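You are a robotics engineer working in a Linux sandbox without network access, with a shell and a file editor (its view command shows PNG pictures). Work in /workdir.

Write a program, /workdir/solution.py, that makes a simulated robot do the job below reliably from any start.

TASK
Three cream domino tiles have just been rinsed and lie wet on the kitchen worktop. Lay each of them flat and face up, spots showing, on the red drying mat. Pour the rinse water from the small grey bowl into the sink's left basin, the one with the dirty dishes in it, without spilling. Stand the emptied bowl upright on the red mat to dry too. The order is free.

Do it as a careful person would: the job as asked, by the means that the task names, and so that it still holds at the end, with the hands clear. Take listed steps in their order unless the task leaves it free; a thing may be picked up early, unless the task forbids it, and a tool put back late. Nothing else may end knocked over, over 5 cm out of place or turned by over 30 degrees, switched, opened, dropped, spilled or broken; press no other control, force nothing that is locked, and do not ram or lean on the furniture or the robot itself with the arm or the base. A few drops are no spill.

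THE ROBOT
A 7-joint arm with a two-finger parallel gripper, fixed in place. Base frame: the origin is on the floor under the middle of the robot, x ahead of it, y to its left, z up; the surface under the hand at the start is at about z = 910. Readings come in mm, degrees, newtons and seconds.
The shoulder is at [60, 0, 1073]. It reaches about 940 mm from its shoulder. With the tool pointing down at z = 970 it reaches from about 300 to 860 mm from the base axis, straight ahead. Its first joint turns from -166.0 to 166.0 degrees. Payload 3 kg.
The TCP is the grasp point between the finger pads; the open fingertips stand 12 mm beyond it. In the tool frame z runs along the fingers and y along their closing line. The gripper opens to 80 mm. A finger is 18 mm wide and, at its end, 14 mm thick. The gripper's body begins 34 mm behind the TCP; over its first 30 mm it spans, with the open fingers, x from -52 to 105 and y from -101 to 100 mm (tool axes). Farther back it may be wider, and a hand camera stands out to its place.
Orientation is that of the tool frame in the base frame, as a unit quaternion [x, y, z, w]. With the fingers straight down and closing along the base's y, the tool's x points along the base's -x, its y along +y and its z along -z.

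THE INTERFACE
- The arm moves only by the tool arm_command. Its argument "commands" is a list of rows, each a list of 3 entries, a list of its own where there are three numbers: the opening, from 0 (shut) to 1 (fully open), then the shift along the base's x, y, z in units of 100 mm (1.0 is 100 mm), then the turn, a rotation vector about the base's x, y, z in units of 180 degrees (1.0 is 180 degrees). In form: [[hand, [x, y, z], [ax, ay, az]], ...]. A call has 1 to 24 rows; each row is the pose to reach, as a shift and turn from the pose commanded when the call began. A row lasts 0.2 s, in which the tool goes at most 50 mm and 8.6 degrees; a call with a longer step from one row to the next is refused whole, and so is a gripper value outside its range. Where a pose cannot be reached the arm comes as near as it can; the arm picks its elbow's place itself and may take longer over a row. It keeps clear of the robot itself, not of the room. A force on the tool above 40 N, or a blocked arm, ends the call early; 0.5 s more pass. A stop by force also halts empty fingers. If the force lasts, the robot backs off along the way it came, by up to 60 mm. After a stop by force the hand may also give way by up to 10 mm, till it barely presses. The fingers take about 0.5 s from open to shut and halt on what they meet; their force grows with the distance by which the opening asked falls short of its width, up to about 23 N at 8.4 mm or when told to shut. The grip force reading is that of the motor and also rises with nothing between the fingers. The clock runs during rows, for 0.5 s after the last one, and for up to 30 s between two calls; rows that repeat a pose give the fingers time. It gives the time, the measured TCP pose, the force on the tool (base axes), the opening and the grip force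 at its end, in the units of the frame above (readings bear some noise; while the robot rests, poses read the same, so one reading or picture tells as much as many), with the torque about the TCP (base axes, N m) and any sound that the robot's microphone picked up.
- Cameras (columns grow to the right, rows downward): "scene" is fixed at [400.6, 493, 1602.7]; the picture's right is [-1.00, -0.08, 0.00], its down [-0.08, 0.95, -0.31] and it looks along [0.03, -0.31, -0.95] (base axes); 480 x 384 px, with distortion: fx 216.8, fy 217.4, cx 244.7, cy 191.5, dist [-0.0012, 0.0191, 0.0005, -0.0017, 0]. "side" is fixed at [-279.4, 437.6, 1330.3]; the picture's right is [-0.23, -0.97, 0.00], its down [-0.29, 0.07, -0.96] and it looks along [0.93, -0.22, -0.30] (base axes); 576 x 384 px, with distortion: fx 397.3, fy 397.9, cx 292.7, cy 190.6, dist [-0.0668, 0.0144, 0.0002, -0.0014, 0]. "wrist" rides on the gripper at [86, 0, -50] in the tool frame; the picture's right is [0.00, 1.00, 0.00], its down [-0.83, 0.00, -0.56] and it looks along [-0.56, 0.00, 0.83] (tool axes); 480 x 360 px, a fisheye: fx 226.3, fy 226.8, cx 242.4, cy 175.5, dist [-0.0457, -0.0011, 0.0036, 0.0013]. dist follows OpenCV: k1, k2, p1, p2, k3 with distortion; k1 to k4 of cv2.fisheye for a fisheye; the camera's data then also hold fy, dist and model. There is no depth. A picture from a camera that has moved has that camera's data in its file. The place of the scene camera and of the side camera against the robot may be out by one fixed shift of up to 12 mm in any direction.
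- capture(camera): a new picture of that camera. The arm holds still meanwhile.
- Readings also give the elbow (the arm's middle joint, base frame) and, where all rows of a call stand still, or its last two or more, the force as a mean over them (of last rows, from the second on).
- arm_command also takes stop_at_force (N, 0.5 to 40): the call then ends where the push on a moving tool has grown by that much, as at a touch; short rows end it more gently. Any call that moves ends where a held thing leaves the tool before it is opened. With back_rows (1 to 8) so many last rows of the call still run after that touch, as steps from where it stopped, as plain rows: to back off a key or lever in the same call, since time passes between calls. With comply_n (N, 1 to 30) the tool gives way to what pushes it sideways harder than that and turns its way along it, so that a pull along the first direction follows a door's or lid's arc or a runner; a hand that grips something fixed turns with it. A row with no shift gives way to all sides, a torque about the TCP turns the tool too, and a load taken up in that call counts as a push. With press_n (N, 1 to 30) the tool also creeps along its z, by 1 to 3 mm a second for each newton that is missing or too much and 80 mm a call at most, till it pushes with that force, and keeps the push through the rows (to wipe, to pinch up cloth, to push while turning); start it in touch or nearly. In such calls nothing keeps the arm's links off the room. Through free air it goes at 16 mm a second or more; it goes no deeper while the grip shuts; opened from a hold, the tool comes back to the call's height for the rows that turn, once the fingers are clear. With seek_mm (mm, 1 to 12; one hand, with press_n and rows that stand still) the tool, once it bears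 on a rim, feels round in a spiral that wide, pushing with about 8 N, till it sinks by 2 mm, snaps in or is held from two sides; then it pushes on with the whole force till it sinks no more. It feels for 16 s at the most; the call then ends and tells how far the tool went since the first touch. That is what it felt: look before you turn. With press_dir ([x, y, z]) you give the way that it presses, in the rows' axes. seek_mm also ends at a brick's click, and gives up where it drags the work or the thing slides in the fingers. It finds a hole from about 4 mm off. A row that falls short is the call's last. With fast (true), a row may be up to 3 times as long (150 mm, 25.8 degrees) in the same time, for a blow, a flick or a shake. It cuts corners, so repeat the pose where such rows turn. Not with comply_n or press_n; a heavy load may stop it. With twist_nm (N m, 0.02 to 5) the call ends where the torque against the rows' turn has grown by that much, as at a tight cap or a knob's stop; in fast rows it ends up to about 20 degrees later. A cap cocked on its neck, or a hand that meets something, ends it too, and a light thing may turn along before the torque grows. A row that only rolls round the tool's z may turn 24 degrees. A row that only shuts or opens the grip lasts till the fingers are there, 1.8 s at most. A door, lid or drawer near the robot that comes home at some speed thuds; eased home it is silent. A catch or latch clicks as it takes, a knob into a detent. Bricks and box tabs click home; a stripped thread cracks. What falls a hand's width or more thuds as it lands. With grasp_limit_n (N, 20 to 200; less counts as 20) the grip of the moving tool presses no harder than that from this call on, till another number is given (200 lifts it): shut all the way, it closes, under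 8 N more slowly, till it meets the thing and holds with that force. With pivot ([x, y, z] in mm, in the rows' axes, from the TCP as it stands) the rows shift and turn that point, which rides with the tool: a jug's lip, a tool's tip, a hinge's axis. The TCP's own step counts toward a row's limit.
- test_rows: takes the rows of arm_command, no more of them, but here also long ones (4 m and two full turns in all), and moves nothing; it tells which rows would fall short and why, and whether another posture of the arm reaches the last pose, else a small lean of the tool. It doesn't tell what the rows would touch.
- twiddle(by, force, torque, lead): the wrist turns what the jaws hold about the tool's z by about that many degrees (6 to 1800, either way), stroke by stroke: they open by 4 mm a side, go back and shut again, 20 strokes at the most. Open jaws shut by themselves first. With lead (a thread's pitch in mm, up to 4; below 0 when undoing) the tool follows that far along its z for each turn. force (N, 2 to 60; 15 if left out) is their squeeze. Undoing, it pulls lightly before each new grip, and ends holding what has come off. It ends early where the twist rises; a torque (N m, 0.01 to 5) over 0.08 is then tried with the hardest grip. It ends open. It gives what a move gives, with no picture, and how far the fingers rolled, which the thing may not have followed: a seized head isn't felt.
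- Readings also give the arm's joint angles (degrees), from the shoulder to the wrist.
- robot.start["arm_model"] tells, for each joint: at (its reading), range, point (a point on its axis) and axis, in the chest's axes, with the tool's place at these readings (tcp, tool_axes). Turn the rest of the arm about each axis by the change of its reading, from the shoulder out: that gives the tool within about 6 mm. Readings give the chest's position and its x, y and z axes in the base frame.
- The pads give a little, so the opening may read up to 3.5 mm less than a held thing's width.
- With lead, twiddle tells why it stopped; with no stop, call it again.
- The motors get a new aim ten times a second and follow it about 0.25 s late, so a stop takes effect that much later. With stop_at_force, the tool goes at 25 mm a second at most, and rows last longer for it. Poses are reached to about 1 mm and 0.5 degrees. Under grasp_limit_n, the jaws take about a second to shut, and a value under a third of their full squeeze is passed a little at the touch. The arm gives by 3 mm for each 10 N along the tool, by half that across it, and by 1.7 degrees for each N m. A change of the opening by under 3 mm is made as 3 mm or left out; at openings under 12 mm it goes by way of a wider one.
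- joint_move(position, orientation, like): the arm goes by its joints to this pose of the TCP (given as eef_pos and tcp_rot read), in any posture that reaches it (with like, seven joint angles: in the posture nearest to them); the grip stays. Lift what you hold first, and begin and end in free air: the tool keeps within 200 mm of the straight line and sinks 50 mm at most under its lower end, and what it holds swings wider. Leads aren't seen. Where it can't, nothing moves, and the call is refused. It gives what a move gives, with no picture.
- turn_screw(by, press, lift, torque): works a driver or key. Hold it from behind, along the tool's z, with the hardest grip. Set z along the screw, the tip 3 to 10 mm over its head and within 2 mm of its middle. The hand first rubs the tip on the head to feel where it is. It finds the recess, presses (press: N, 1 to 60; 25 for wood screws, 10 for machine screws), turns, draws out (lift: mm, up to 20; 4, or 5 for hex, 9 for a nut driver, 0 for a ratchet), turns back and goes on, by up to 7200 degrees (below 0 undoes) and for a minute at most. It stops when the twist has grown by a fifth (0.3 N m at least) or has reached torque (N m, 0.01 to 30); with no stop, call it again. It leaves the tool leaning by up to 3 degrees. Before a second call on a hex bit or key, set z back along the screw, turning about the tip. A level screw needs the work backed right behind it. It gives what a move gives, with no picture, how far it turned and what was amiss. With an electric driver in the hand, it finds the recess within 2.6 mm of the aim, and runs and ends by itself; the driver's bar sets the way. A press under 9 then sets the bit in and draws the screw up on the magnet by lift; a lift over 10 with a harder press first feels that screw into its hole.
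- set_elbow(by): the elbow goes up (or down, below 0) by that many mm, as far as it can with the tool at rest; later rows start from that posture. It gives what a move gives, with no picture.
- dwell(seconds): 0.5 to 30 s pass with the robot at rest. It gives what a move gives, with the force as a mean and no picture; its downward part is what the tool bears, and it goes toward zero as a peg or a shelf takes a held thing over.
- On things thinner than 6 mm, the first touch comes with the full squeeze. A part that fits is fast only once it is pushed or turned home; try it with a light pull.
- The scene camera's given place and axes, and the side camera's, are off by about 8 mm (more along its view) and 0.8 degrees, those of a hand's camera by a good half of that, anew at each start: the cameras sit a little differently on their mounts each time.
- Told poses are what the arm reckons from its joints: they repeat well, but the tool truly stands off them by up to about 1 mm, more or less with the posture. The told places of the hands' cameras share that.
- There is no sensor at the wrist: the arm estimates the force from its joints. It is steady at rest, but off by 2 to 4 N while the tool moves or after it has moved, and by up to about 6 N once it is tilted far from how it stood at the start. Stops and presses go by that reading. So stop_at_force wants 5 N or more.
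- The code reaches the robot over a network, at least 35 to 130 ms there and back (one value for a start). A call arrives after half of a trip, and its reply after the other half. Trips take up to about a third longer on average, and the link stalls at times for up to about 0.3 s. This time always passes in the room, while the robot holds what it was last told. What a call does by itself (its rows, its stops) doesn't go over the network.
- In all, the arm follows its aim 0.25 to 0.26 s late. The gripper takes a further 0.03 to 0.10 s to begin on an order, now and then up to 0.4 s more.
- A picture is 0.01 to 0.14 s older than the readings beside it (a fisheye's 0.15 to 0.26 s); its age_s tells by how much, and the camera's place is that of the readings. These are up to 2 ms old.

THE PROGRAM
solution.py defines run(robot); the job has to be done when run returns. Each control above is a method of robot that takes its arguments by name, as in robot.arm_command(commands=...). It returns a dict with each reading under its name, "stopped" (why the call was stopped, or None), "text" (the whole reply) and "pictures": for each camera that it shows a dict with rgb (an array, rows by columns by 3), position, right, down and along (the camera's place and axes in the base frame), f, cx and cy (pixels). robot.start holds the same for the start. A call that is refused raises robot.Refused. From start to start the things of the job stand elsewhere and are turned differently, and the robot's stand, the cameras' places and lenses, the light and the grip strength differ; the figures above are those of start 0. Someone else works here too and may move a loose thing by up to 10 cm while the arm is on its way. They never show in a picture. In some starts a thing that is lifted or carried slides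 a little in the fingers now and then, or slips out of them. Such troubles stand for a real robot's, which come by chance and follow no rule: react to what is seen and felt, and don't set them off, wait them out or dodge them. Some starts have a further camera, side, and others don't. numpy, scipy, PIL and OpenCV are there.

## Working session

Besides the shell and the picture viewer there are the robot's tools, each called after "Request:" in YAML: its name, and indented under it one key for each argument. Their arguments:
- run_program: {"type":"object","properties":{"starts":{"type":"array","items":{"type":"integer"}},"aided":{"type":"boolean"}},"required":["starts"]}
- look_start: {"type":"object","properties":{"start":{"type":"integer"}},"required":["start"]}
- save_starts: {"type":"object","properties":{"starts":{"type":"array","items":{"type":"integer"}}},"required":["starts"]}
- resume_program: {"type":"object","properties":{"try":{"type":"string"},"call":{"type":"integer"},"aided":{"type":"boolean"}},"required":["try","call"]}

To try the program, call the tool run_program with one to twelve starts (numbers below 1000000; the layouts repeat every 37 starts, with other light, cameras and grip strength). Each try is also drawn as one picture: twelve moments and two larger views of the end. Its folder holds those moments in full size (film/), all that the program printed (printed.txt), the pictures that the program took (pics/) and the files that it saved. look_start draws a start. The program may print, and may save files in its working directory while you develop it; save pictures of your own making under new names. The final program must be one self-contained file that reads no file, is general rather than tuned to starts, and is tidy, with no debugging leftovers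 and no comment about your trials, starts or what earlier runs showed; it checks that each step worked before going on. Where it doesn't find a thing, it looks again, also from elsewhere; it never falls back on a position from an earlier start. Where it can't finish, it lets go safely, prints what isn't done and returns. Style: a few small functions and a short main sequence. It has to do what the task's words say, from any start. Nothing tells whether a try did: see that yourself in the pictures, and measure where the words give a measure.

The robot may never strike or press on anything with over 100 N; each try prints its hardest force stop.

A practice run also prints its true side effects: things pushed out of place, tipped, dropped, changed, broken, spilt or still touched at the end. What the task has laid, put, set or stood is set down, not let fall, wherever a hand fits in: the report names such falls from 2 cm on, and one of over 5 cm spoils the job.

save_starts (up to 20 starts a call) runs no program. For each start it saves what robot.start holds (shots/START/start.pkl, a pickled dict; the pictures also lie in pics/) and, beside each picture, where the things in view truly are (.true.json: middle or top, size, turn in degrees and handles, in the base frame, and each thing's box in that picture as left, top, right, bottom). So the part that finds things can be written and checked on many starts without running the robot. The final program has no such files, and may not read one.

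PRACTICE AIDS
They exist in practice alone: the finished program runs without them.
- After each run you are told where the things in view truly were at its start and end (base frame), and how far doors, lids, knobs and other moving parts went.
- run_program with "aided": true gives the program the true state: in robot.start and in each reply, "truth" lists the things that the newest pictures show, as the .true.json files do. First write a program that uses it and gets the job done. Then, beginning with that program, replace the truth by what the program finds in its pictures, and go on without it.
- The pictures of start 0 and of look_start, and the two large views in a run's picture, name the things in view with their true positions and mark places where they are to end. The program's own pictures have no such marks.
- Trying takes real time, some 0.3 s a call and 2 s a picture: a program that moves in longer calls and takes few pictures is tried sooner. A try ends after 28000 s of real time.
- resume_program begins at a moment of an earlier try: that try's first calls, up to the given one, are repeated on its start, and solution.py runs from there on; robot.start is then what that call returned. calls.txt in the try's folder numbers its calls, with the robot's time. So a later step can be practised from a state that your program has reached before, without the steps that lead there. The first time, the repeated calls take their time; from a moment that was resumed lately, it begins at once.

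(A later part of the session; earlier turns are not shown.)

View /workdir/dev/v.png

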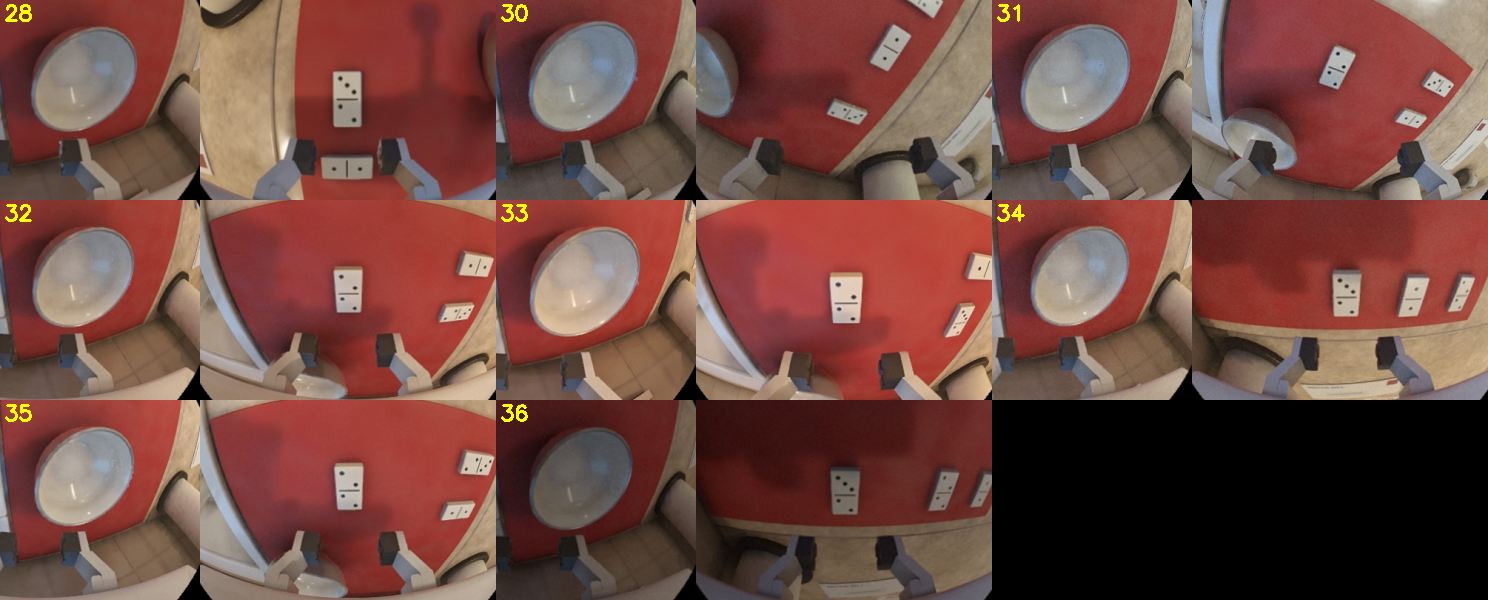

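```bash
cd /workdir; cat dev/main.py
```

```text
"""Lay three dominoes on the drying mat, empty the small bowl into the left basin and stand it on the mat.

Everything is found with the hand camera. Lengths are in mm and angles in degrees.
"""
import itertools
from collections import namedtuple

import cv2
import numpy as np
from scipy.optimize import least_squares, minimize
from scipy.spatial.transform import Rotation

WORKTOP = 910.0
MAT_TOP = WORKTOP + 4
SINK_TOP = WORKTOP + 12
BASIN_FROM_CORNER = (218.0, -206.0)  # middle of the left basin, from the sink's front left corner
TILE_COUNT, TILE_LONG, TILE_WIDE, TILE_THICK = 3, 48.0, 24.0, 8.0
RIM_RADIUS, RIM_HEIGHT, FOOT_RADIUS = 57.5, 52.0, 32.0
WALL_LEAN = 15.0
WALL_PINCH = 11.0  # the opening on the bowl's wall is less than this, on a tile more
BOWL_SEEN = 0.17  # least score of the bowl's rim in a close picture
BOWL_GRIP = np.array([0.0, -53.5, -16.0])  # the pinch on the bowl's right wall, from the middle of its rim
SURVEY = [(440, 0, 1200, 0), (420, 260, 1200, 0), (330, 460, 1160, 45), (400, 400, 1130, 110), (230, 560, 1160, 70)]
CLEAR, HOVER = 1010.0, 1035.0  # over the things on the worktop, yet with the wrist under the wall cupboard
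PARK = (420.0, 260.0, 1200.0)
SHOULDER = np.array([60.0, 0.0, 1073.0])
REACH = 714.0  # from the shoulder to the wrist, the elbow a little bent
ROUNDS = 12
UP = np.array([0.0, 0.0, 1.0])


class Trouble(Exception):
    """A step did not come out as planned."""


# ---------------------------------------------------------------- geometry

def turn(axis, degrees):
    return Rotation.from_euler(axis, degrees, degrees=True)


def pointing_down(yaw, pitch=0.0):
    """Fingers down, camera on the side opposite to `yaw`; a positive pitch lowers the camera's side."""
    return turn("z", yaw) * turn("y", 180 - pitch)


def yaw_of(rotation):
    """The tool's yaw, counted so that the last joint's dead range is never crossed."""
    return (bearing(rotation.apply([-1, 0, 0])) + 90) % 360 - 90


def heading(yaw):
    return np.array([np.cos(np.radians(yaw)), np.sin(np.radians(yaw))])


def bearing(xy):
    return np.degrees(np.arctan2(xy[1], xy[0]))


def frame(yaw):
    return np.array([heading(yaw), heading(yaw + 90)])


def grid(middle, half, step):
    """Places (x, y) on a square raster; columns run along x and rows along y."""
    ticks = np.arange(-(half // step), half // step + 1) * step
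    return np.dstack(np.meshgrid(ticks, ticks)) + np.asarray(middle, float)


def at(xy, z):
    xy = np.asarray(xy, float)
    return np.concatenate([xy, np.full(xy.shape[:-1] + (1,), float(z))], -1)


def distance(a, b):
    return np.linalg.norm(np.subtract(a, b), axis=-1)


def blur(image, sigma):
    return cv2.GaussianBlur(image, (0, 0), sigma)


def climb(score, start, steps):
    """The best pose near `start`, and its score."""
    options = {"initial_simplex": np.vstack([start, start + np.diag(steps)]), "xatol": 0.2, "fatol": 0.002}
    found = minimize(lambda pose: -score(pose), start, method="Nelder-Mead", options=options)
    return found.x, -found.fun


class Patch(namedtuple("Patch", "xy half yaw")):
    """A level rectangle."""

    def margin(self, xy):
        """How far inside the outline places lie (below 0: outside)."""
        return (self.half - np.abs((xy - self.xy) @ frame(self.yaw).T)).min(-1)


class Tile(namedtuple("Tile", "xy yaw outline spots")):
    """A tile as seen, with scores for its outline and for its spots."""

    def face_up(self):
        return self.outline > 0.16 and self.spots > 0.74

    def patch(self):
        return Patch(self.xy, np.array([TILE_LONG, TILE_WIDE]) / 2, self.yaw)


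class Kitchen:
    """What is known about the things, as last seen."""

    def __init__(self):
        self.mat = self.basin = self.bowl = None
        self.tiles, self.poured = [], False

    def floor(self, xy):
        return np.where(self.mat.margin(xy) > 0, MAT_TOP, WORKTOP)

    def height(self, xy, without=None):
        """Top of whatever is at or close to these places."""
        sink = Patch(self.basin, np.abs(BASIN_FROM_CORNER), self.mat.yaw)
        tops = [np.where(self.mat.margin(xy) > -2, MAT_TOP, WORKTOP), SINK_TOP * (sink.margin(xy) > -5)]
        tops += [(MAT_TOP + TILE_THICK) * (t.patch().margin(xy) > -4) for t in self.tiles if t is not without]
        if self.bowl is not None:
            tops.append((MAT_TOP + RIM_HEIGHT + 8) * (distance(xy, self.bowl) < RIM_RADIUS + 18))
        return np.max(tops, 0)

    def loose_tiles(self):
        return [t for t in self.tiles if self.mat.margin(t.xy) < 30]

    def bowl_done(self):
        return self.poured and self.bowl is not None and self.mat.margin(self.bowl) > RIM_RADIUS

    def undone(self):
        laid = len(self.tiles) - len(self.loose_tiles())
        steps = {"the water is not poured into the basin": self.poured,
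                 "the bowl is not seen upright on the mat": self.bowl_done(),
                 f"only {laid} tiles are seen face up on the mat": laid >= TILE_COUNT}
        return [step for step, done in steps.items() if not done]


# ---------------------------------------------------------------- the hand camera

class View:
    """A picture of the hand camera, in log brightness, with its projection."""

    def __init__(self, picture, opening, mount):
        self.picture, self.opening = picture, opening
        self.image = np.log(picture["rgb"].astype(np.float32) + 20)
        self.remount(mount)

    def remount(self, mount):
        """Correct the camera's stated place and axes by a shift and a turn."""
        axes = np.array([self.picture[k] for k in ("right", "down", "along")], float)
        self.eye = np.array(self.picture["position"], float) + mount[:3] @ axes
        self.axes = Rotation.from_rotvec(mount[3:], degrees=True).as_matrix() @ axes
        self.finger_shift = mount[:2] / 104

    def sample(self, points):
        """The picture at these points, and whether each is in view and not behind the hand."""
        lens, ray = self.picture, (points - self.eye) @ self.axes.T
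        off = np.hypot(ray[..., 0], ray[..., 1]) + 1e-9
        angle = np.arctan2(off, ray[..., 2])
        flat = ray[..., :2] * (angle * np.polyval([*lens["dist"][::-1], 1], angle ** 2) / off)[..., None]
        pixels = (flat * [lens["f"], lens["fy"]] + [lens["cx"], lens["cy"]]).astype(np.float32)
        side, low = np.moveaxis(flat + self.finger_shift, -1, 0)
        outward = np.abs(side) - self.opening / 215
        hidden = (low > 0.23) & (outward > -0.05) & (outward < 0.7 * low + 0.03) | (low > 0.6 - 0.2 * side ** 2)
        seen = (angle < 1.03) & (pixels > 1).all(-1) & ~hidden
        return cv2.remap(self.image, pixels, None, cv2.INTER_CUBIC, borderMode=cv2.BORDER_REPLICATE), seen

    def slant(self, xy):
        """Distance of places from the camera's foot, in camera heights."""
        return distance(xy, self.eye[:2]) / (self.eye[2] - WORKTOP)

    def relevel(self, xy, z_from, z_to):
        """Where the line of sight through a place at one height meets another height."""
        return self.eye[:2] + (xy - self.eye[:2]) * (self.eye[2] - z_to) / (self.eye[2] - z_from)


def match_patches(first, second, both, half=14):
    """Pairs of raster places (column, row) at which two maps show the same patch."""
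    both = cv2.erode(both.astype(np.uint8), np.ones((2 * half + 9,) * 2), borderValue=0)
    pairs = []
    for row, col in np.argwhere(both[::12, ::12]) * 12.0:
        patch = cv2.getRectSubPix(first, (2 * half + 1,) * 2, (col, row))
        around = cv2.getRectSubPix(second, (4 * half + 1,) * 2, (col, row))
        fit = cv2.matchTemplate(around, patch, cv2.TM_CCOEFF_NORMED)
        _, best, _, (u, v) = cv2.minMaxLoc(fit)
        rival = cv2.circle(fit.copy(), (u, v), 4, -1, -1).max()
        if best > max(0.6, rival + 0.12) and 0 < min(u, v) and max(u, v) < 2 * half:
            du, dv = ((a - c) / (2 * (a + c - 2 * b) - 1e-9) for a, b, c in (fit[v, u - 1:u + 2], fit[v - 1:v + 2, u]))
            pairs.append([[col, row], [col + u + du - half, row + v + dv - half]])
    return np.array(pairs)


def calibrate(views, step=2.0):
    """The correction of the camera's mount under which the views agree about the worktop."""
    places = grid(np.mean([view.eye[:2] for view in views], 0), 560, step)
    maps, sightings = [], []
    for view in views:
        image, seen = view.sample(at(places, WORKTOP))
        grey = image.mean(2)
        maps.append((view, blur(grey, 1) - blur(grey, 6), seen & (view.slant(places) < 1.5)))
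    for (a, map_a, seen_a), (b, map_b, seen_b) in itertools.combinations(maps, 2):
        pairs = match_patches(map_a, map_b, seen_a & seen_b)
        if len(pairs):
            points = at(places[0, 0] + step * pairs, WORKTOP)
            sightings.append([(view, (points[:, k] - view.eye) @ view.axes.T) for k, view in enumerate((a, b))])

    def landing(view, own_rays):
        rays = own_rays @ view.axes
        return view.eye[:2] + rays[:, :2] * (WORKTOP - view.eye[2]) / rays[:, 2:]

    def misfit(mount):
        for view in views:
            view.remount(mount)
        gaps = [(landing(*a) - landing(*b)).ravel() for a, b in sightings]
        return np.concatenate(gaps + [mount / [6, 6, 6, 0.6, 0.6, 0.6]])

    mount = np.zeros(6)
    for scale in (5, 1):
        mount = least_squares(misfit, mount, loss="cauchy", f_scale=scale).x
    misfit(mount)
    return mount


# ---------------------------------------------------------------- finding the mat and the basin

def redness(views, places, z, against):
    """Red against another colour channel on a level plane, each place from the steepest view of it."""
    tint, best = np.full(places.shape[:2], np.nan, np.float32), np.full(places.shape[:2], np.inf)
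    for view in views:
        image, seen = view.sample(at(places, z))
        slant = view.slant(places)
        better = seen & (slant < best)
        tint[better], best[better] = (image[..., 0] - image[..., against])[better], slant[better]
    return tint


def find_mat(views, step=2.0):
    """The largest red area, if it is a whole rectangle."""
    places = grid([500, 250], 700, step)
    red = (redness(views, places, MAT_TOP, against=1) > 0.55).astype(np.uint8)
    count, labels, stats, _ = cv2.connectedComponentsWithStats(cv2.morphologyEx(red, cv2.MORPH_OPEN, np.ones((7, 7))))
    if count < 2:
        return None
    points = places[labels == 1 + np.argmax(stats[1:, cv2.CC_STAT_AREA])]
    middle, size, yaw = cv2.minAreaRect(points.astype(np.float32))
    quarters = round(yaw / 90)
    size = np.array(size[::-1] if quarters % 2 else size)
    whole = size.min() > 280 and len(points) * step ** 2 > 0.7 * size.prod()
    return Patch(np.array(middle), size / 2, yaw - 90 * quarters) if whole else None


def find_basin(views, yaw, step=3.0):
    """Middle of the left basin, from the corner at which the white sink meets the warmer worktop."""
    places = grid([0, 0], 600, step) @ frame(yaw) + [550, 0]
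    warm = redness(views, places, SINK_TOP, against=2)
    warm = np.minimum(warm, np.nanmedian(warm))
    length = int(380 / step)
    front, left = (np.nan_to_num(np.roll(warm, s, axis) - np.roll(warm, -s, axis)).clip(-0.1, 0.1)
                   for s, axis in ((2, 1), (-2, 0)))
    front = cv2.blur(front, (3, length), anchor=(1, length - 1))
    left = cv2.blur(left, (length, 3), anchor=(0, 1))
    _, best, _, (col, row) = cv2.minMaxLoc(np.minimum(front, left) + front + left)
    return places[row, col] + BASIN_FROM_CORNER @ frame(yaw) if best > 0.18 else None


# ---------------------------------------------------------------- finding the tiles

def outline_score(image, yaw, step):
    """High where a tile at this yaw would be brighter than its surroundings on all four sides."""
    u, v = np.moveaxis(grid([0, 0], 32, step) @ frame(yaw).T, -1, 0)
    sides = [(s * u - TILE_LONG / 2, abs(v) < TILE_WIDE / 2 - 1) for s in (1, -1)]
    sides += [(s * v - TILE_WIDE / 2, abs(u) < TILE_LONG / 2 - 1) for s in (1, -1)]
    contrasts = []
    for outside, span in sides:
        inner, outer = (span * np.exp(-(outside - d) ** 2 / 4) for d in (-2.5, 2.5))
        contrasts.append(cv2.filter2D(image, -1, inner / inner.sum() - outer / outer.sum()))
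    contrasts = np.sort(contrasts, 0)
    return np.minimum(contrasts[0] + 0.5 * contrasts[1], 0.25) + 0.05 * contrasts.sum(0)


def domino_faces():
    """Places on a tile's face, and the pattern of bar and spots there for each pair of numbers."""
    face = grid([0, 0], 22, 1.0)[12:-12]
    one, rising, falling = [(0, 0)], [(-6, -6), (6, 6)], [(-6, 6), (6, -6)]
    four = rising + falling
    halves = [one, rising, falling, rising + one, falling + one, four, four + one, four + [(0, -6), (0, 6)]]
    patterns = []
    for left, right in itertools.product(halves, repeat=2):
        spots = [(u - 12, v) for u, v in left] + [(u + 12, v) for u, v in right]
        dark = 0.6 * np.exp(-face[..., 0] ** 2 / 2) + sum(np.exp(-distance(face, s) ** 2 / 5) for s in spots)
        dark = (dark - blur(dark, 4)).ravel()
        patterns.append((dark - dark.mean()) / np.linalg.norm(dark - dark.mean()))
    return face, np.array(patterns)


FACE, FACE_PATTERNS = domino_faces()


def fit_spots(view, xy, yaw, z):
    """The pose (x, y, yaw) nearby at which a domino's face best explains the picture, and how well (up to 1)."""
    def score(pose):
        grey = view.sample(at(pose[:2] + FACE @ frame(pose[2]), z))[0].mean(2)
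        dark = (blur(grey, 4) - grey).ravel()
        return (FACE_PATTERNS @ dark).max() / np.hypot(np.linalg.norm(dark - dark.mean()), 0.15)
    return climb(score, max(at(grid(xy, 4, 2.0).reshape(-1, 2), yaw), key=score), [1.5, 1.5, 4])


def find_tiles(view, kitchen, middle, half, step=1.5):
    """Bright rectangles of a tile's size around a place."""
    places, z = grid(middle, half, step), MAT_TOP + TILE_THICK - 2
    image, seen = view.sample(at(places, z))
    plain = cv2.morphologyEx(image[..., 1:].mean(2), cv2.MORPH_CLOSE, np.ones((3, 3)))
    yaws = np.arange(0, 180, 10)
    scores = np.array([outline_score(plain, yaw, step) for yaw in yaws])
    outline = scores.max(0) * (seen & (view.slant(places) < 2.2))
    peaks = np.argwhere((outline > 0.1) & (outline == cv2.dilate(outline, np.ones((15, 15)))))
    tiles = []
    for row, col in sorted(peaks, key=lambda peak: -outline[tuple(peak)])[:15]:
        top = kitchen.floor(places[row, col]) + TILE_THICK
        rough = np.append(view.relevel(places[row, col], z, top), yaws[scores[:, row, col].argmax()])
        pose, spots = fit_spots(view, rough[:2], rough[2], top)
        pose = pose if spots > 0.6 else rough
        tiles.append(Tile(pose[:2], pose[2], outline[row, col], spots))
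    return tiles


def distinct(tiles):
    """The best sighting of each tile, the likeliest first."""
    kept = []
    for tile in sorted(tiles, key=lambda t: (t.face_up(), t.outline * (t.spots + 0.3)), reverse=True):
        if all(distance(tile.xy, other.xy) > TILE_WIDE - 2 for other in kept):
< truncated lines 336-488 >
...):
                break

    def grip(self, opening):
        self.opening = opening
        self.send([self.pose()] * 3)


def hand_points(opening):
    """Points on the fingertips and on the underside of the gripper's body, in the tool frame."""
    tips = [(x, s * (opening / 2 + y), 12) for x in (-9, 0, 9) for s in (1, -1) for y in (0, 7, 14)]
    body = [(x, y, -34) for x in np.linspace(-52, 105, 12) for y in np.linspace(-101, 101, 15)]
    return np.array(tips + body, float)


def clearance(kitchen, position, rotation, opening, without=None):
    """The least height of the hand over whatever is under it."""
    points = position + rotation.apply(hand_points(opening))
    return (points[:, 2] - kitchen.height(points[:, :2], without)).min()


def standing_on(kitchen, xy, rotation):
    """The tool's position when its fingertips stand at a place."""
    return at(xy, kitchen.floor(xy) - rotation.apply([(-9, 0, 12), (9, 0, 12)])[:, 2].min())


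def best_pose(hand, kitchen, options, without=None):
    """Of the options (cost, place, orientation, opening), the cheapest one that is clear and in reach."""
    ranked = []
    for cost, xy, rotation, opening in options:
        position, wrist_roll = standing_on(kitchen, xy, rotation), yaw_of(rotation) - bearing(xy)
        spare = REACH - stretch(position + 15 * UP, rotation)
        blocked = max(0, -clearance(kitchen, position, rotation, opening, without) - 0.5)
        if -75 < wrist_roll < 195 and spare > 0 and blocked < 5:
            cost += abs(wrist_roll - 20) / 10 + max(0, 30 - spare) + 30 * blocked
            ranked.append((cost, position, rotation, opening))
    for _, position, rotation, opening in sorted(ranked, key=lambda option: option[0])[:40]:
        if hand.reaches(position, rotation):
            return position, rotation, opening
    raise Trouble("no clear pose of the hand is in reach")


def hover(hand, position, rotation, opening):
    """Go, well above everything, to where the tool points at a position."""
    hand.rise(CLEAR)
    hand.opening, along = opening, rotation.apply(UP)
    hand.move(position + along * (HOVER - position[2]) / along[2], rotation)


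# ---------------------------------------------------------------- looking round

def look_closer(hand, xy, yaw=0):
    """A picture of a place from close by, the hand keeping off the things at the back of the worktop."""
    way = xy - SHOULDER[:2]
    spot = SHOULDER[:2] + way * min(1, 690 / np.linalg.norm(way))
    hover(hand, at(spot, WORKTOP), pointing_down(bearing(xy) + yaw), 80)
    return hand.look()


def locate_bowl(hand, kitchen, views):
    """Where the bowl stands upright; where the views don't tell, a closer look at its last known place."""
    fits = [find_bowl(view, kitchen, kitchen.mat.xy - (200, 0), 330) for view in views]
    fits = [(xy, score) for xy, score in fits if score > 0.2 and distance(xy, SHOULDER[:2]) < 840]
    if not fits and kitchen.bowl is not None:
        fits = [find_bowl(look_closer(hand, kitchen.bowl), kitchen, kitchen.bowl, 130)]
    xy, score = max(fits, key=lambda fit: fit[1], default=(None, 0))
    return xy if score > BOWL_SEEN else None


def locate_tiles(hand, kitchen, views):
    """The tiles that lie face up; while one is missing, closer looks at known and at doubtful places."""
    seen = distinct(t for view in views for t in find_tiles(view, kitchen, kitchen.mat.xy - (250, -170), 420))
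    missing = [t for t in kitchen.tiles if not any(s.face_up() and distance(s.xy, t.xy) < 15 for s in seen)]
    for doubtful, yaw in itertools.product(missing + [t for t in seen if not t.face_up()][:3], (0, 70)):
        if sum(t.face_up() for t in seen) < TILE_COUNT:
            seen = distinct(seen + find_tiles(look_closer(hand, doubtful.xy, yaw), kitchen, doubtful.xy, 150))
    return [t for t in seen if t.face_up()][:TILE_COUNT]


def survey(hand, kitchen, attempt):
    """Look over the worktop, from other places at each attempt, and note where everything is."""
    hand.opening, views = 80.0, []
    shift = 30 * heading(137 * attempt) if attempt else np.zeros(2)
    for x, y, z, yaw in SURVEY[::-1] if hand.position[1] > 280 else SURVEY:
        hand.move(at(shift + (x, y), z), pointing_down(yaw + shift[0] / 2))
        hand.untwist()
        views.append(hand.look())
    if not hand.mount.any():
        hand.mount = calibrate(views)
    kitchen.mat = find_mat(views) or kitchen.mat
    if kitchen.mat is not None and kitchen.basin is None:
        kitchen.basin = find_basin(views, kitchen.mat.yaw)
    if kitchen.basin is None:
        raise Trouble("the mat or the sink is not seen")
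    kitchen.bowl = locate_bowl(hand, kitchen, views)
    kitchen.tiles = locate_tiles(hand, kitchen, views)


# ---------------------------------------------------------------- the bowl

def close_in_on_bowl(hand, kitchen):
    """Bring the open fingers round the bowl's wall in stages; false if the bowl turns out to be elsewhere."""
    rotation = bowl_grasp(kitchen.mat.yaw)
    for back in (None, 45, 34, 0):
        grip = at(kitchen.bowl, kitchen.floor(kitchen.bowl) + RIM_HEIGHT) + turn("z", kitchen.mat.yaw).apply(BOWL_GRIP)
        if back is None:
            hover(hand, grip, rotation, 34)
        else:
            hand.move(grip - back * rotation.apply(UP), rotation, speed=40)
        view = hand.look()
        xy, score = fit_bowl(view, kitchen, kitchen.bowl)
        if back != 0:
            xy, score = max((xy, score), find_bowl(view, kitchen, kitchen.bowl, 130), key=lambda fit: fit[1])
        if score < (BOWL_SEEN if back != 0 else 0.7 * BOWL_SEEN):
            raise Trouble("the bowl is no longer where it was seen")
        moved, kitchen.bowl = distance(xy, kitchen.bowl), xy
        if moved > 7:
            return False
    return True


def pick_bowl(hand, kitchen):
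    if not any(close_in_on_bowl(hand, kitchen) for _ in range(4)):
        raise Trouble("the bowl is never where it was seen")
    hand.grip(0)
    if not hand.holding() or hand.width > WALL_PINCH:
        raise Trouble("the fingers missed the bowl's wall")
    kitchen.bowl = None


def bowl_bottom(hand, slip):
    """The middle of the held bowl's foot, lowered to its lowest point."""
    (middle,), (tilt,) = held_bowl(hand, slip)
    axis = tilt.apply(UP)
    return middle - RIM_HEIGHT * axis - FOOT_RADIUS * np.hypot(*axis[:2]) * UP


def carry_bowl(hand, xy):
    """Carry the bowl level and gently to a place, watching how it sits in the fingers."""
    for _ in range(15):
        slip = measure_slip(hand)
        bottom = bowl_bottom(hand, slip)
        way, lift = xy - bottom[:2], SINK_TOP + 32 - bottom[2]
        if lift > 8:
            hand.move(hand.position + lift * UP, speed=40)
        elif np.linalg.norm(way) > 10:
            hand.move(hand.position + at(way / np.ceil(np.linalg.norm(way) / 200), 0), speed=60)
        else:
            return slip
        if not hand.holding():
            raise Trouble("the bowl slipped out of the fingers")
    raise Trouble("the bowl does not sit still in the fingers")


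def pour(hand, kitchen):
    """Tip the bowl away from the fingers, about its lip, low over the free middle of the basin."""
    along, across = frame(kitchen.mat.yaw)
    slip = carry_bowl(hand, kitchen.basin - 55 * along - 70 * across)
    position, rotation = hand.pose()
    lip = held_bowl(hand, slip)[0][0] + at(RIM_RADIUS * across, 0)

    def tipped(angle):
        tip = Rotation.from_rotvec(at(-angle * along, 0), degrees=True)
        return lip - min(angle, 60) * UP + tip.apply(position - lip), tip * rotation
    for start, end, seconds in ((0, 35, 3), (35, 70, 4.3), (70, 100, 3), (100, 100, 1.5)):
        hand.follow(lambda s: tipped(start + s * (end - start)), seconds)
    kitchen.poured = hand.holding() and held_bowl(hand, measure_slip(hand))[1][0].apply(UP)[2] < 0.15
    hand.follow(lambda s: tipped(100 * (1 - s)), 4.3)
    if not kitchen.poured:
        raise Trouble("the bowl was not tipped far enough")


def set_bowl_down(hand, kitchen, slip):
    bottom = bowl_bottom(hand, slip)
    resting = hand.position + (kitchen.floor(bottom[:2]) - bottom[2]) * UP
    hand.move(resting + 16 * UP, speed=30)
    hand.touch_down(kitchen.floor(bottom[:2]) + RIM_HEIGHT + BOWL_GRIP[2] - 8)
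    hand.grip(30)
    hand.move(hand.position - 80 * hand.rotation.apply(UP), speed=50)
    kitchen.bowl = bottom[:2]
    xy, score = find_bowl(hand.look(), kitchen, kitchen.bowl, 60)
    if score < BOWL_SEEN:
        raise Trouble("the bowl is not seen upright where it was set down")
    kitchen.bowl = xy


def stand_bowl(hand, kitchen):
    """Stand the bowl on a free place of the mat, towards the middle of its right edge."""
    mat = kitchen.mat
    places = grid([0, 0], 200, 10).reshape(-1, 2) @ frame(mat.yaw) + mat.xy
    free = [xy for xy in places[mat.margin(places) > 78] if all(distance(xy, t.xy) > 100 for t in kitchen.tiles)
            and stretch(at(xy, HOVER) + BOWL_GRIP, hand.rotation) < REACH - 15]
    if not free:
        raise Trouble("the mat has no room for the bowl")
    wanted = mat.xy + (15, -mat.half[1]) @ frame(mat.yaw)
    set_bowl_down(hand, kitchen, carry_bowl(hand, min(free, key=lambda xy: distance(xy, wanted))))


# ---------------------------------------------------------------- the tiles

def tile_grasps(tile):
    """Ways to take a tile: best straight down across its width, else lengthwise, leaning or askew."""
    for quarter, skew, pitch in itertools.product(range(4), (0, -15, 15), (0, 12, -12, 21, -25, -36)):
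        cost = 25 * (quarter % 2) + abs(skew) + abs(pitch)
        opening = (TILE_LONG if quarter % 2 else TILE_WIDE) + 20 + abs(skew) / 3
        yield cost, tile.xy, pointing_down(tile.yaw + 90 * quarter + skew, pitch), opening


def find_again(hand, kitchen, tile):
    """The tile as the camera shows it now; as before if it isn't made out."""
    others = [t for t in kitchen.tiles if t is not tile]
    seen = [t for t in find_tiles(hand.look(), kitchen, tile.xy, 150)
            if t.face_up() and all(distance(t.xy, other.xy) > 15 for other in others)]
    now = min(seen, key=lambda t: distance(t.xy, tile.xy), default=tile)
    kitchen.tiles = others + [now]
    return now, distance(now.xy, tile.xy) > 8 or abs((now.yaw - tile.yaw + 90) % 180 - 90) > 12


def pick_tile(hand, kitchen, tile):
    """Close in on a tile in stages, following it if it was moved, and take it."""
    for _ in range(4):
        position, rotation, opening = best_pose(hand, kitchen, tile_grasps(tile), without=tile)
        hover(hand, position, rotation, opening)
        tile, moved = find_again(hand, kitchen, tile)
        if moved:
            continue
        hand.move(at(tile.xy, position[2] + 16), rotation, speed=80)
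        tile, moved = find_again(hand, kitchen, tile)
        if moved:
            continue
        hand.move(at(tile.xy, position[2] + 5), rotation, speed=20)
        hand.touch_down(position[2] - 6)
        if hand.position[2] < position[2] + 5:
            hand.move(hand.position + 0.8 * UP)
            hand.grip(0)
            if opening - 29 < hand.width < opening - 10:
                kitchen.tiles = [t for t in kitchen.tiles if t is not tile]
                return
            hand.grip(opening)
    raise Trouble("a tile could not be taken")


def tile_places(hand, kitchen):
    """Ways to lay the held tile on a free place of the mat, best along its left edge."""
    mat = kitchen.mat
    corner = mat.xy + (mat.half - 50) * (-1, 1) @ frame(mat.yaw)
    for deep, across in itertools.product(range(0, 200, 33), range(0, 232, 33)):
        xy = corner + (deep, -across) @ frame(mat.yaw)
        if all(distance(xy, t.xy) > 58 for t in kitchen.tiles):
            passes = sum(distance(np.linspace(hand.position[:2], xy), t.xy).min() < 45 for t in kitchen.tiles)
            for yaw in range(-45, 226, 45):
                spin = mat.yaw + yaw - yaw_of(hand.rotation)
                cost = abs(deep - 66) / 10 + across / 10 + 20 * passes + abs(spin) / 30 + (yaw % 90) / 5
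                yield cost, xy, turn("z", spin) * hand.rotation, hand.width + 16


def lay_tile(hand, kitchen):
    """Carry the held tile over the worktop to the mat, set it down by touch and see that it lies face up."""
    hand.move(hand.position + 20 * UP, speed=40)
    position, rotation, opening = best_pose(hand, kitchen, tile_places(hand, kitchen))
    inward = max(0, kitchen.mat.xy[0] - kitchen.mat.half[0] - 130 - hand.position[0])
    legs = [(hand.position + (inward, 0, 0), hand.rotation)] if inward > 40 else []
    for end in legs + [(at(position[:2], hand.position[2]), rotation)]:
        path = between(hand.pose(), end)[0]
        z = hand.position[2] + max(0, 10 - min(clearance(kitchen, *path(s), hand.width) for s in np.linspace(0, 1, 30)))
        hand.rise(z)
        hand.move(at(end[0][:2], z), end[1], speed=100)
    hand.move(position + 9 * UP, rotation, speed=30)
    if not hand.holding():
        raise Trouble("a tile slipped out of the fingers")
    hand.touch_down(position[2] - 6)
    hand.grip(opening)
    hand.move(position - 60 * rotation.apply(UP), speed=60)
    laid, _ = find_again(hand, kitchen, Tile(position[:2], yaw_of(rotation), 0, 0))
    if not laid.face_up():
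        raise Trouble("a tile is not seen face up where it was laid")


# ---------------------------------------------------------------- the job

def let_go(hand, kitchen):
    """Set down whatever is held where it is safe, open the hand and rise."""
    if hand.holding() and hand.width < WALL_PINCH and distance(hand.position[:2], kitchen.basin) < 300:
        hand.rise(CLEAR)
        hand.move(hand.position, bowl_grasp(kitchen.mat.yaw))
        stand_bowl(hand, kitchen)
    elif hand.holding():
        hand.touch_down(WORKTOP + 5)
    if hand.opening == 0:
        hand.grip(min(80, hand.width + 22))
    hand.rise(CLEAR)


def work(hand, kitchen):
    """Do what is left of the job."""
    if kitchen.bowl is not None and not kitchen.bowl_done():
        pick_bowl(hand, kitchen)
        if not kitchen.poured:
            pour(hand, kitchen)
        stand_bowl(hand, kitchen)
    while kitchen.loose_tiles():
        pick_tile(hand, kitchen, min(kitchen.loose_tiles(), key=lambda t: distance(t.xy, kitchen.mat.xy)))
        lay_tile(hand, kitchen)


def run(robot):
    hand, kitchen = Hand(robot), Kitchen()
    for attempt in range(ROUNDS + 1):
        try:
            let_go(hand, kitchen)
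            survey(hand, kitchen, attempt)
            if not kitchen.undone() or attempt == ROUNDS:
                hand.move(PARK, pointing_down(0))
                break
            if kitchen.bowl is None and attempt < 2:
                raise Trouble("the bowl is not seen")
            work(hand, kitchen)
        except (Trouble, robot.Refused) as trouble:
            print("Looking again:", trouble)
    print("Not done: " + "; ".join(kitchen.undone()) if kitchen.undone() else "Done.")
```

```bash
cd /workdir; ls runs/014_start33 runs/014_start33/pics | head -120; cat runs/014_start33/printed.txt; cat dev/wrap.py
```

```text
runs/014_start33:
calls.txt
film
film.png
pics
printed.txt
solution.py

runs/014_start33/pics:
000_scene.json
000_scene.png
000_side.json
000_side.png
000_wrist.json
000_wrist.png
002_wrist.json
002_wrist.png
005_wrist.json
005_wrist.png
007_wrist.json
007_wrist.png
010_wrist.json
010_wrist.png
013_wrist.json
013_wrist.png
016_wrist.json
016_wrist.png
018_wrist.json
018_wrist.png
020_wrist.json
020_wrist.png
022_wrist.json
022_wrist.png
025_wrist.json
025_wrist.png
027_wrist.json
027_wrist.png
029_wrist.json
029_wrist.png
032_wrist.json
032_wrist.png
034_wrist.json
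034_wrist.png
037_wrist.json
037_wrist.png
044_wrist.json
044_wrist.png
047_wrist.json
047_wrist.png
049_wrist.json
049_wrist.png
052_wrist.json
052_wrist.png
054_wrist.json
054_wrist.png
062_wrist.json
062_wrist.png
066_wrist.json
066_wrist.png
068_wrist.json
068_wrist.png
083_wrist.json
083_wrist.png
087_wrist.json
087_wrist.png
090_wrist.json
090_wrist.png
092_wrist.json
092_wrist.png
094_wrist.json
094_wrist.png
098_wrist.json
098_wrist.png
103_wrist.json
103_wrist.png
106_wrist.json
106_wrist.png
119_wrist.json
119_wrist.png
124_wrist.json
124_wrist.png
126_wrist.json
126_wrist.png
140_wrist.json
140_wrist.png
144_wrist.json
144_wrist.png
147_wrist.json
147_wrist.png
150_wrist.json
150_wrist.png
152_wrist.json
152_wrist.png
156_wrist.json
156_wrist.png
Looking again: a tile is not seen face up where it was laid
Looking again: a tile is not seen face up where it was laid
Done.


# ======== dev logging only
import pickle as _pk, sys as _sys
_log = open("dev.txt", "w"); _pics = []; _last = {}
def _fmt(v):
    if isinstance(v, np.ndarray): return str(np.round(v, 1).tolist())
    if isinstance(v, Rotation): return f"yaw{yaw_of(v):.0f}/tilt{np.degrees(np.arccos(np.clip(-v.apply(UP)[2],-1,1))):.0f}"
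    if isinstance(v, (float, np.floating)): return f"{v:.3g}"
    if isinstance(v, (tuple, list)): return "(" + " ".join(map(_fmt, v)) + ")"
    return str(v)
def _say(*a): print(f"{_last.get('time',0):6.1f}", *a, file=_log, flush=True)
def _trace(name, show=True):
    f = globals()[name]
    def g(*a, **k):
        if not show: _say(">>", name)
        r = f(*a, **k)
        if show: _say("  ", name, _fmt(r))
        return r
    globals()[name] = g
for _n in "calibrate find_mat find_basin fit_bowl measure_slip best_pose find_again close_in_on_bowl".split(): _trace(_n)
for _n in "survey pick_bowl pour stand_bowl set_bowl_down pick_tile lay_tile look_closer".split(): _trace(_n, False)
_sv = survey
def survey(hand, kitchen, *a):
    _sv(hand, kitchen, *a); _say("   kitchen bowl", _fmt(kitchen.bowl), "tiles", _fmt(kitchen.tiles))
def _truth(rep):
    return " ".join(f"{t['name'][0]}{[round(c) for c in t['centre']]}y{t['yaw']:.0f}t{t['tilt']}" for t in rep.get('truth', []) if t['name'] in ('domino', 'small bowl'))
class _Robot:
    def __init__(s, r): s.r = r; s.start = r.start; s.Refused = r.Refused; s.n = 0
    def __getattr__(s, name):
        def call(**k):
            s.n += 1
            rep = getattr(s.r, name)(**k)
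            if name == 'capture':
                _pics.append(dict(n=s.n, pic=rep['pictures']['wrist'], last=dict(_last), truth=rep.get('truth'), by=[_sys._getframe(i).f_code.co_name for i in (2, 3)]))
                _say(f"#{s.n} capture", _truth(rep))
            elif 'eef_pos' in rep:
                _last.update({a: b for a, b in rep.items() if a not in ('pictures', 'text')})
                extra = {a: b for a, b in rep.items() if a not in ('stopped', 'text', 'time', 'eef_pos', 'tcp_rot', 'ft_force', 'wrist_torque', 'gripper_width', 'grip_force', 'joint angles', 'elbow', "joints allow a turn about the tool's z of", 'chest position', 'chest axes', 'truth', 'pictures', 'mean force')}
                _say(f"#{s.n} {name} n{len(k.get('commands',[]))}", rep['eef_pos'], _fmt(Rotation.from_quat(rep['tcp_rot'])), 'w', rep['gripper_width'], 'Fz', rep['ft_force'][2], 'j', [round(j) for j in rep['joint angles']], (rep['stopped'] or '')[:90], extra or '', _truth(rep))
            return rep
        return call
_run = run
def run(robot):
    try: _run(_Robot(robot))
    finally: _pk.dump(_pics, open("pics.pkl", "wb"))
```

```bash
cd /workdir; sed -n 330,492p dev/main.py
```

```text
def distinct(tiles):
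    """The best sighting of each tile, the likeliest first."""
    kept = []
    for tile in sorted(tiles, key=lambda t: (t.face_up(), t.outline * (t.spots + 0.3)), reverse=True):
        if all(distance(tile.xy, other.xy) > TILE_WIDE - 2 for other in kept):
            kept.append(tile)
    return kept


# ---------------------------------------------------------------- finding the bowl

def rim_score(view, middles, tilts):
    """For each pose of the rim's circle: how clearly a thin band runs along it in the picture."""
    circle = at(heading(np.arange(0, 360, 4)).T, 0)
    axes = np.swapaxes(tilts.as_matrix().reshape(-1, 3, 3), 1, 2)
    points = np.reshape(middles, (-1, 1, 3)) + RIM_RADIUS * circle @ axes
    aside = np.cross(np.cross(UP, circle) @ axes, points - view.eye)
    aside *= 3.2 / np.linalg.norm(aside, axis=2, keepdims=True)
    band, seen = view.sample(points)
    one, other = (distance(cv2.blur(view.sample(points + s * aside)[0] - band, (3, 1)), 0) for s in (1, -1))
    ridge = np.minimum(np.minimum(one, other), 0.15) + 0.25 * np.minimum(one + other, 0.4)
    return (ridge * seen).sum(1) / np.maximum(seen.sum(1), 55)


def fit_bowl(view, kitchen, xy):
    """The place nearby at which an upright bowl best explains the picture, and how well."""
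    z = kitchen.floor(xy) + RIM_HEIGHT
    return climb(lambda place: rim_score(view, at(place, z), Rotation.identity())[0], xy, [1.5, 1.5])


def find_bowl(view, kitchen, middle, half, step=1.5):
    """The likeliest place of the upright bowl around a place, and its score."""
    places, z = grid(middle, half + RIM_RADIUS, step), MAT_TOP + RIM_HEIGHT - 2
    image, seen = view.sample(at(places, z))
    slope = np.dstack(np.gradient(blur(image[..., 0], 0.8))[::-1])
    slope = slope * (seen / (distance(slope, 0) + 0.015))[..., None]
    offsets = grid([0, 0], RIM_RADIUS + 8, step)
    ring = np.exp(-(distance(offsets, 0) - RIM_RADIUS + 2) ** 2 / 4)
    votes = -sum(cv2.filter2D(slope[..., k], -1, ring * offsets[..., k], borderType=cv2.BORDER_CONSTANT)
                 for k in (0, 1))
    xy = places[np.unravel_index(votes.argmax(), votes.shape)]
    return fit_bowl(view, kitchen, view.relevel(xy, z, kitchen.floor(xy) + RIM_HEIGHT))


def bowl_grasp(yaw=0.0):
    """The tool's orientation for a pinch along the leaning wall of a level bowl."""
    return turn("z", yaw) * turn("x", WALL_LEAN) * pointing_down(0)


def held_bowl(hand, slips):
    """Rim middles and tilts of the held bowl, for rows of: its slide out of the fingers, its turn in them."""
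    slips = np.reshape(slips, (-1, 4))
    tilts = hand.rotation * Rotation.from_rotvec(slips[:, 1:], degrees=True) * bowl_grasp().inv()
    return hand.position + hand.rotation.apply(UP) * slips[:, :1] - tilts.apply(BOWL_GRIP), tilts


def measure_slip(hand):
    """How the bowl has slid and turned in the fingers."""
    view = hand.look()

    def score(slips):
        slips = np.reshape(slips, (-1, 4))
        return rim_score(view, *held_bowl(hand, slips)) - 2e-5 * (slips ** 2).sum(1)
    slips = np.array(list(itertools.product(range(-4, 30, 2), range(-12, 13, 3), range(-18, 19, 3), (-8, 0, 8))), float)
    fits = [climb(lambda slip: score(slip)[0], start, [1.5, 2, 2, 4]) for start in slips[np.argsort(-score(slips))[:5]]]
    return max(fits, key=lambda fit: fit[1])[0]


# ---------------------------------------------------------------- moving the hand

def stretch(position, rotation):
    """The least distance from the shoulder to the wrist that this pose of the tool allows."""
    along = rotation.apply(UP)
    way = position - 207 * along - SHOULDER
    return np.hypot(way @ along, np.linalg.norm(np.cross(way, along)) - 88)


def within_reach(position, rotation):
    """The pose, drawn towards the shoulder if it lies too far out."""
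    inward = (SHOULDER - position)[:2] / distance(SHOULDER[:2], position[:2])
    return position + at(inward * max(0, stretch(position, rotation) - REACH), 0), rotation


def between(start, end):
    """A straight path of poses from 0 to 1, with the way it goes and the angle it turns."""
    (p0, r0), (p1, r1) = start, end
    spin = yaw_of(r1) - yaw_of(r0)
    tilt = (turn("z", -spin) * r1 * r0.inv()).as_rotvec()

    def path(s):
        return within_reach(p0 + s * (p1 - p0), turn("z", s * spin) * Rotation.from_rotvec(s * tilt) * r0)
    return path, distance(p0, p1), abs(spin) + np.degrees(np.linalg.norm(tilt))


class Hand:
    def __init__(self, robot):
        self.robot, self.opening, self.mount = robot, 80.0, np.zeros(6)
        self.read(robot.start)

    def read(self, reply):
        self.position, self.rotation = np.array(reply["eef_pos"], float), Rotation.from_quat(reply["tcp_rot"])
        self.width, self.joints = reply["gripper_width"], reply["joint angles"]
        return reply["stopped"]

    def pose(self):
        return self.position, self.rotation

    def holding(self):
        return self.opening == 0 and self.width > 1.5

    def look(self):
        return View(self.robot.capture(camera="wrist")["pictures"]["wrist"], self.width, self.mount)

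    def rows(self, poses):
        return [[self.opening / 80, list((p - self.position) / 100),
                 list((r * self.rotation.inv()).as_rotvec() / np.pi)] for p, r in poses]

    def send(self, poses, **options):
        return self.read(self.robot.arm_command(commands=self.rows(poses), **options))

    def reaches(self, position, rotation):
        path = between(self.pose(), (position, rotation))[0]
        return "fall short" not in self.robot.test_rows(commands=self.rows(map(path, (0.25, 0.5, 0.75, 1))))["text"]

    def follow(self, path, seconds):
        """Go along a path, starting and ending softly, in as many calls as it takes."""
        calls = int(seconds // 4.4) + 1
        count = max(2, int(np.ceil(seconds / calls / 0.2)))
        ease = np.append(0.5 - 0.5 * np.cos(np.linspace(0, np.pi, count + 1)[1:]), 1)
        for call in range(calls):
            stopped = self.send([path((call + s) / calls) for s in ease])
            if stopped:
                raise Trouble(f"a move was {stopped}")
        if distance(self.position, path(1)[0]) > 8:
            raise Trouble("a move fell short")

    def move(self, position, rotation=None, speed=140):
        end = np.asarray(position, float), self.rotation if rotation is None else rotation
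        path, way, angle = between(self.pose(), end)
        self.follow(path, max(way / speed, angle / 24, 0.1 * np.sqrt(way)))

    def rise(self, z):
        if self.position[2] < z - 2:
            self.move(at(self.position[:2], z))

    def untwist(self):
        """Bring the elbow back over the line from the shoulder to the tool; the tool stays where it is."""
        if abs(self.joints[2]) > 20:
            swing = bearing(self.position - SHOULDER)
            like = [swing, 0, 0, self.joints[3], 0, self.joints[5], swing - yaw_of(self.rotation)]
            self.read(self.robot.joint_move(position=self.position.tolist(),
                                            orientation=self.rotation.as_quat().tolist(), like=like))

    def touch_down(self, lowest):
        """Sink slowly until something bears the hand, at most to `lowest`."""
        steps = np.arange(0, max(self.position[2] - lowest, 1), 1.2)
        for part in np.array_split(steps, len(steps) // 24 + 1):
            if self.send([(self.position - s * UP, self.rotation) for s in part - part[0] + 1.2], stop_at_force=6):
                break

    def grip(self, opening):
        self.opening = opening
        self.send([self.pose()] * 3)
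```

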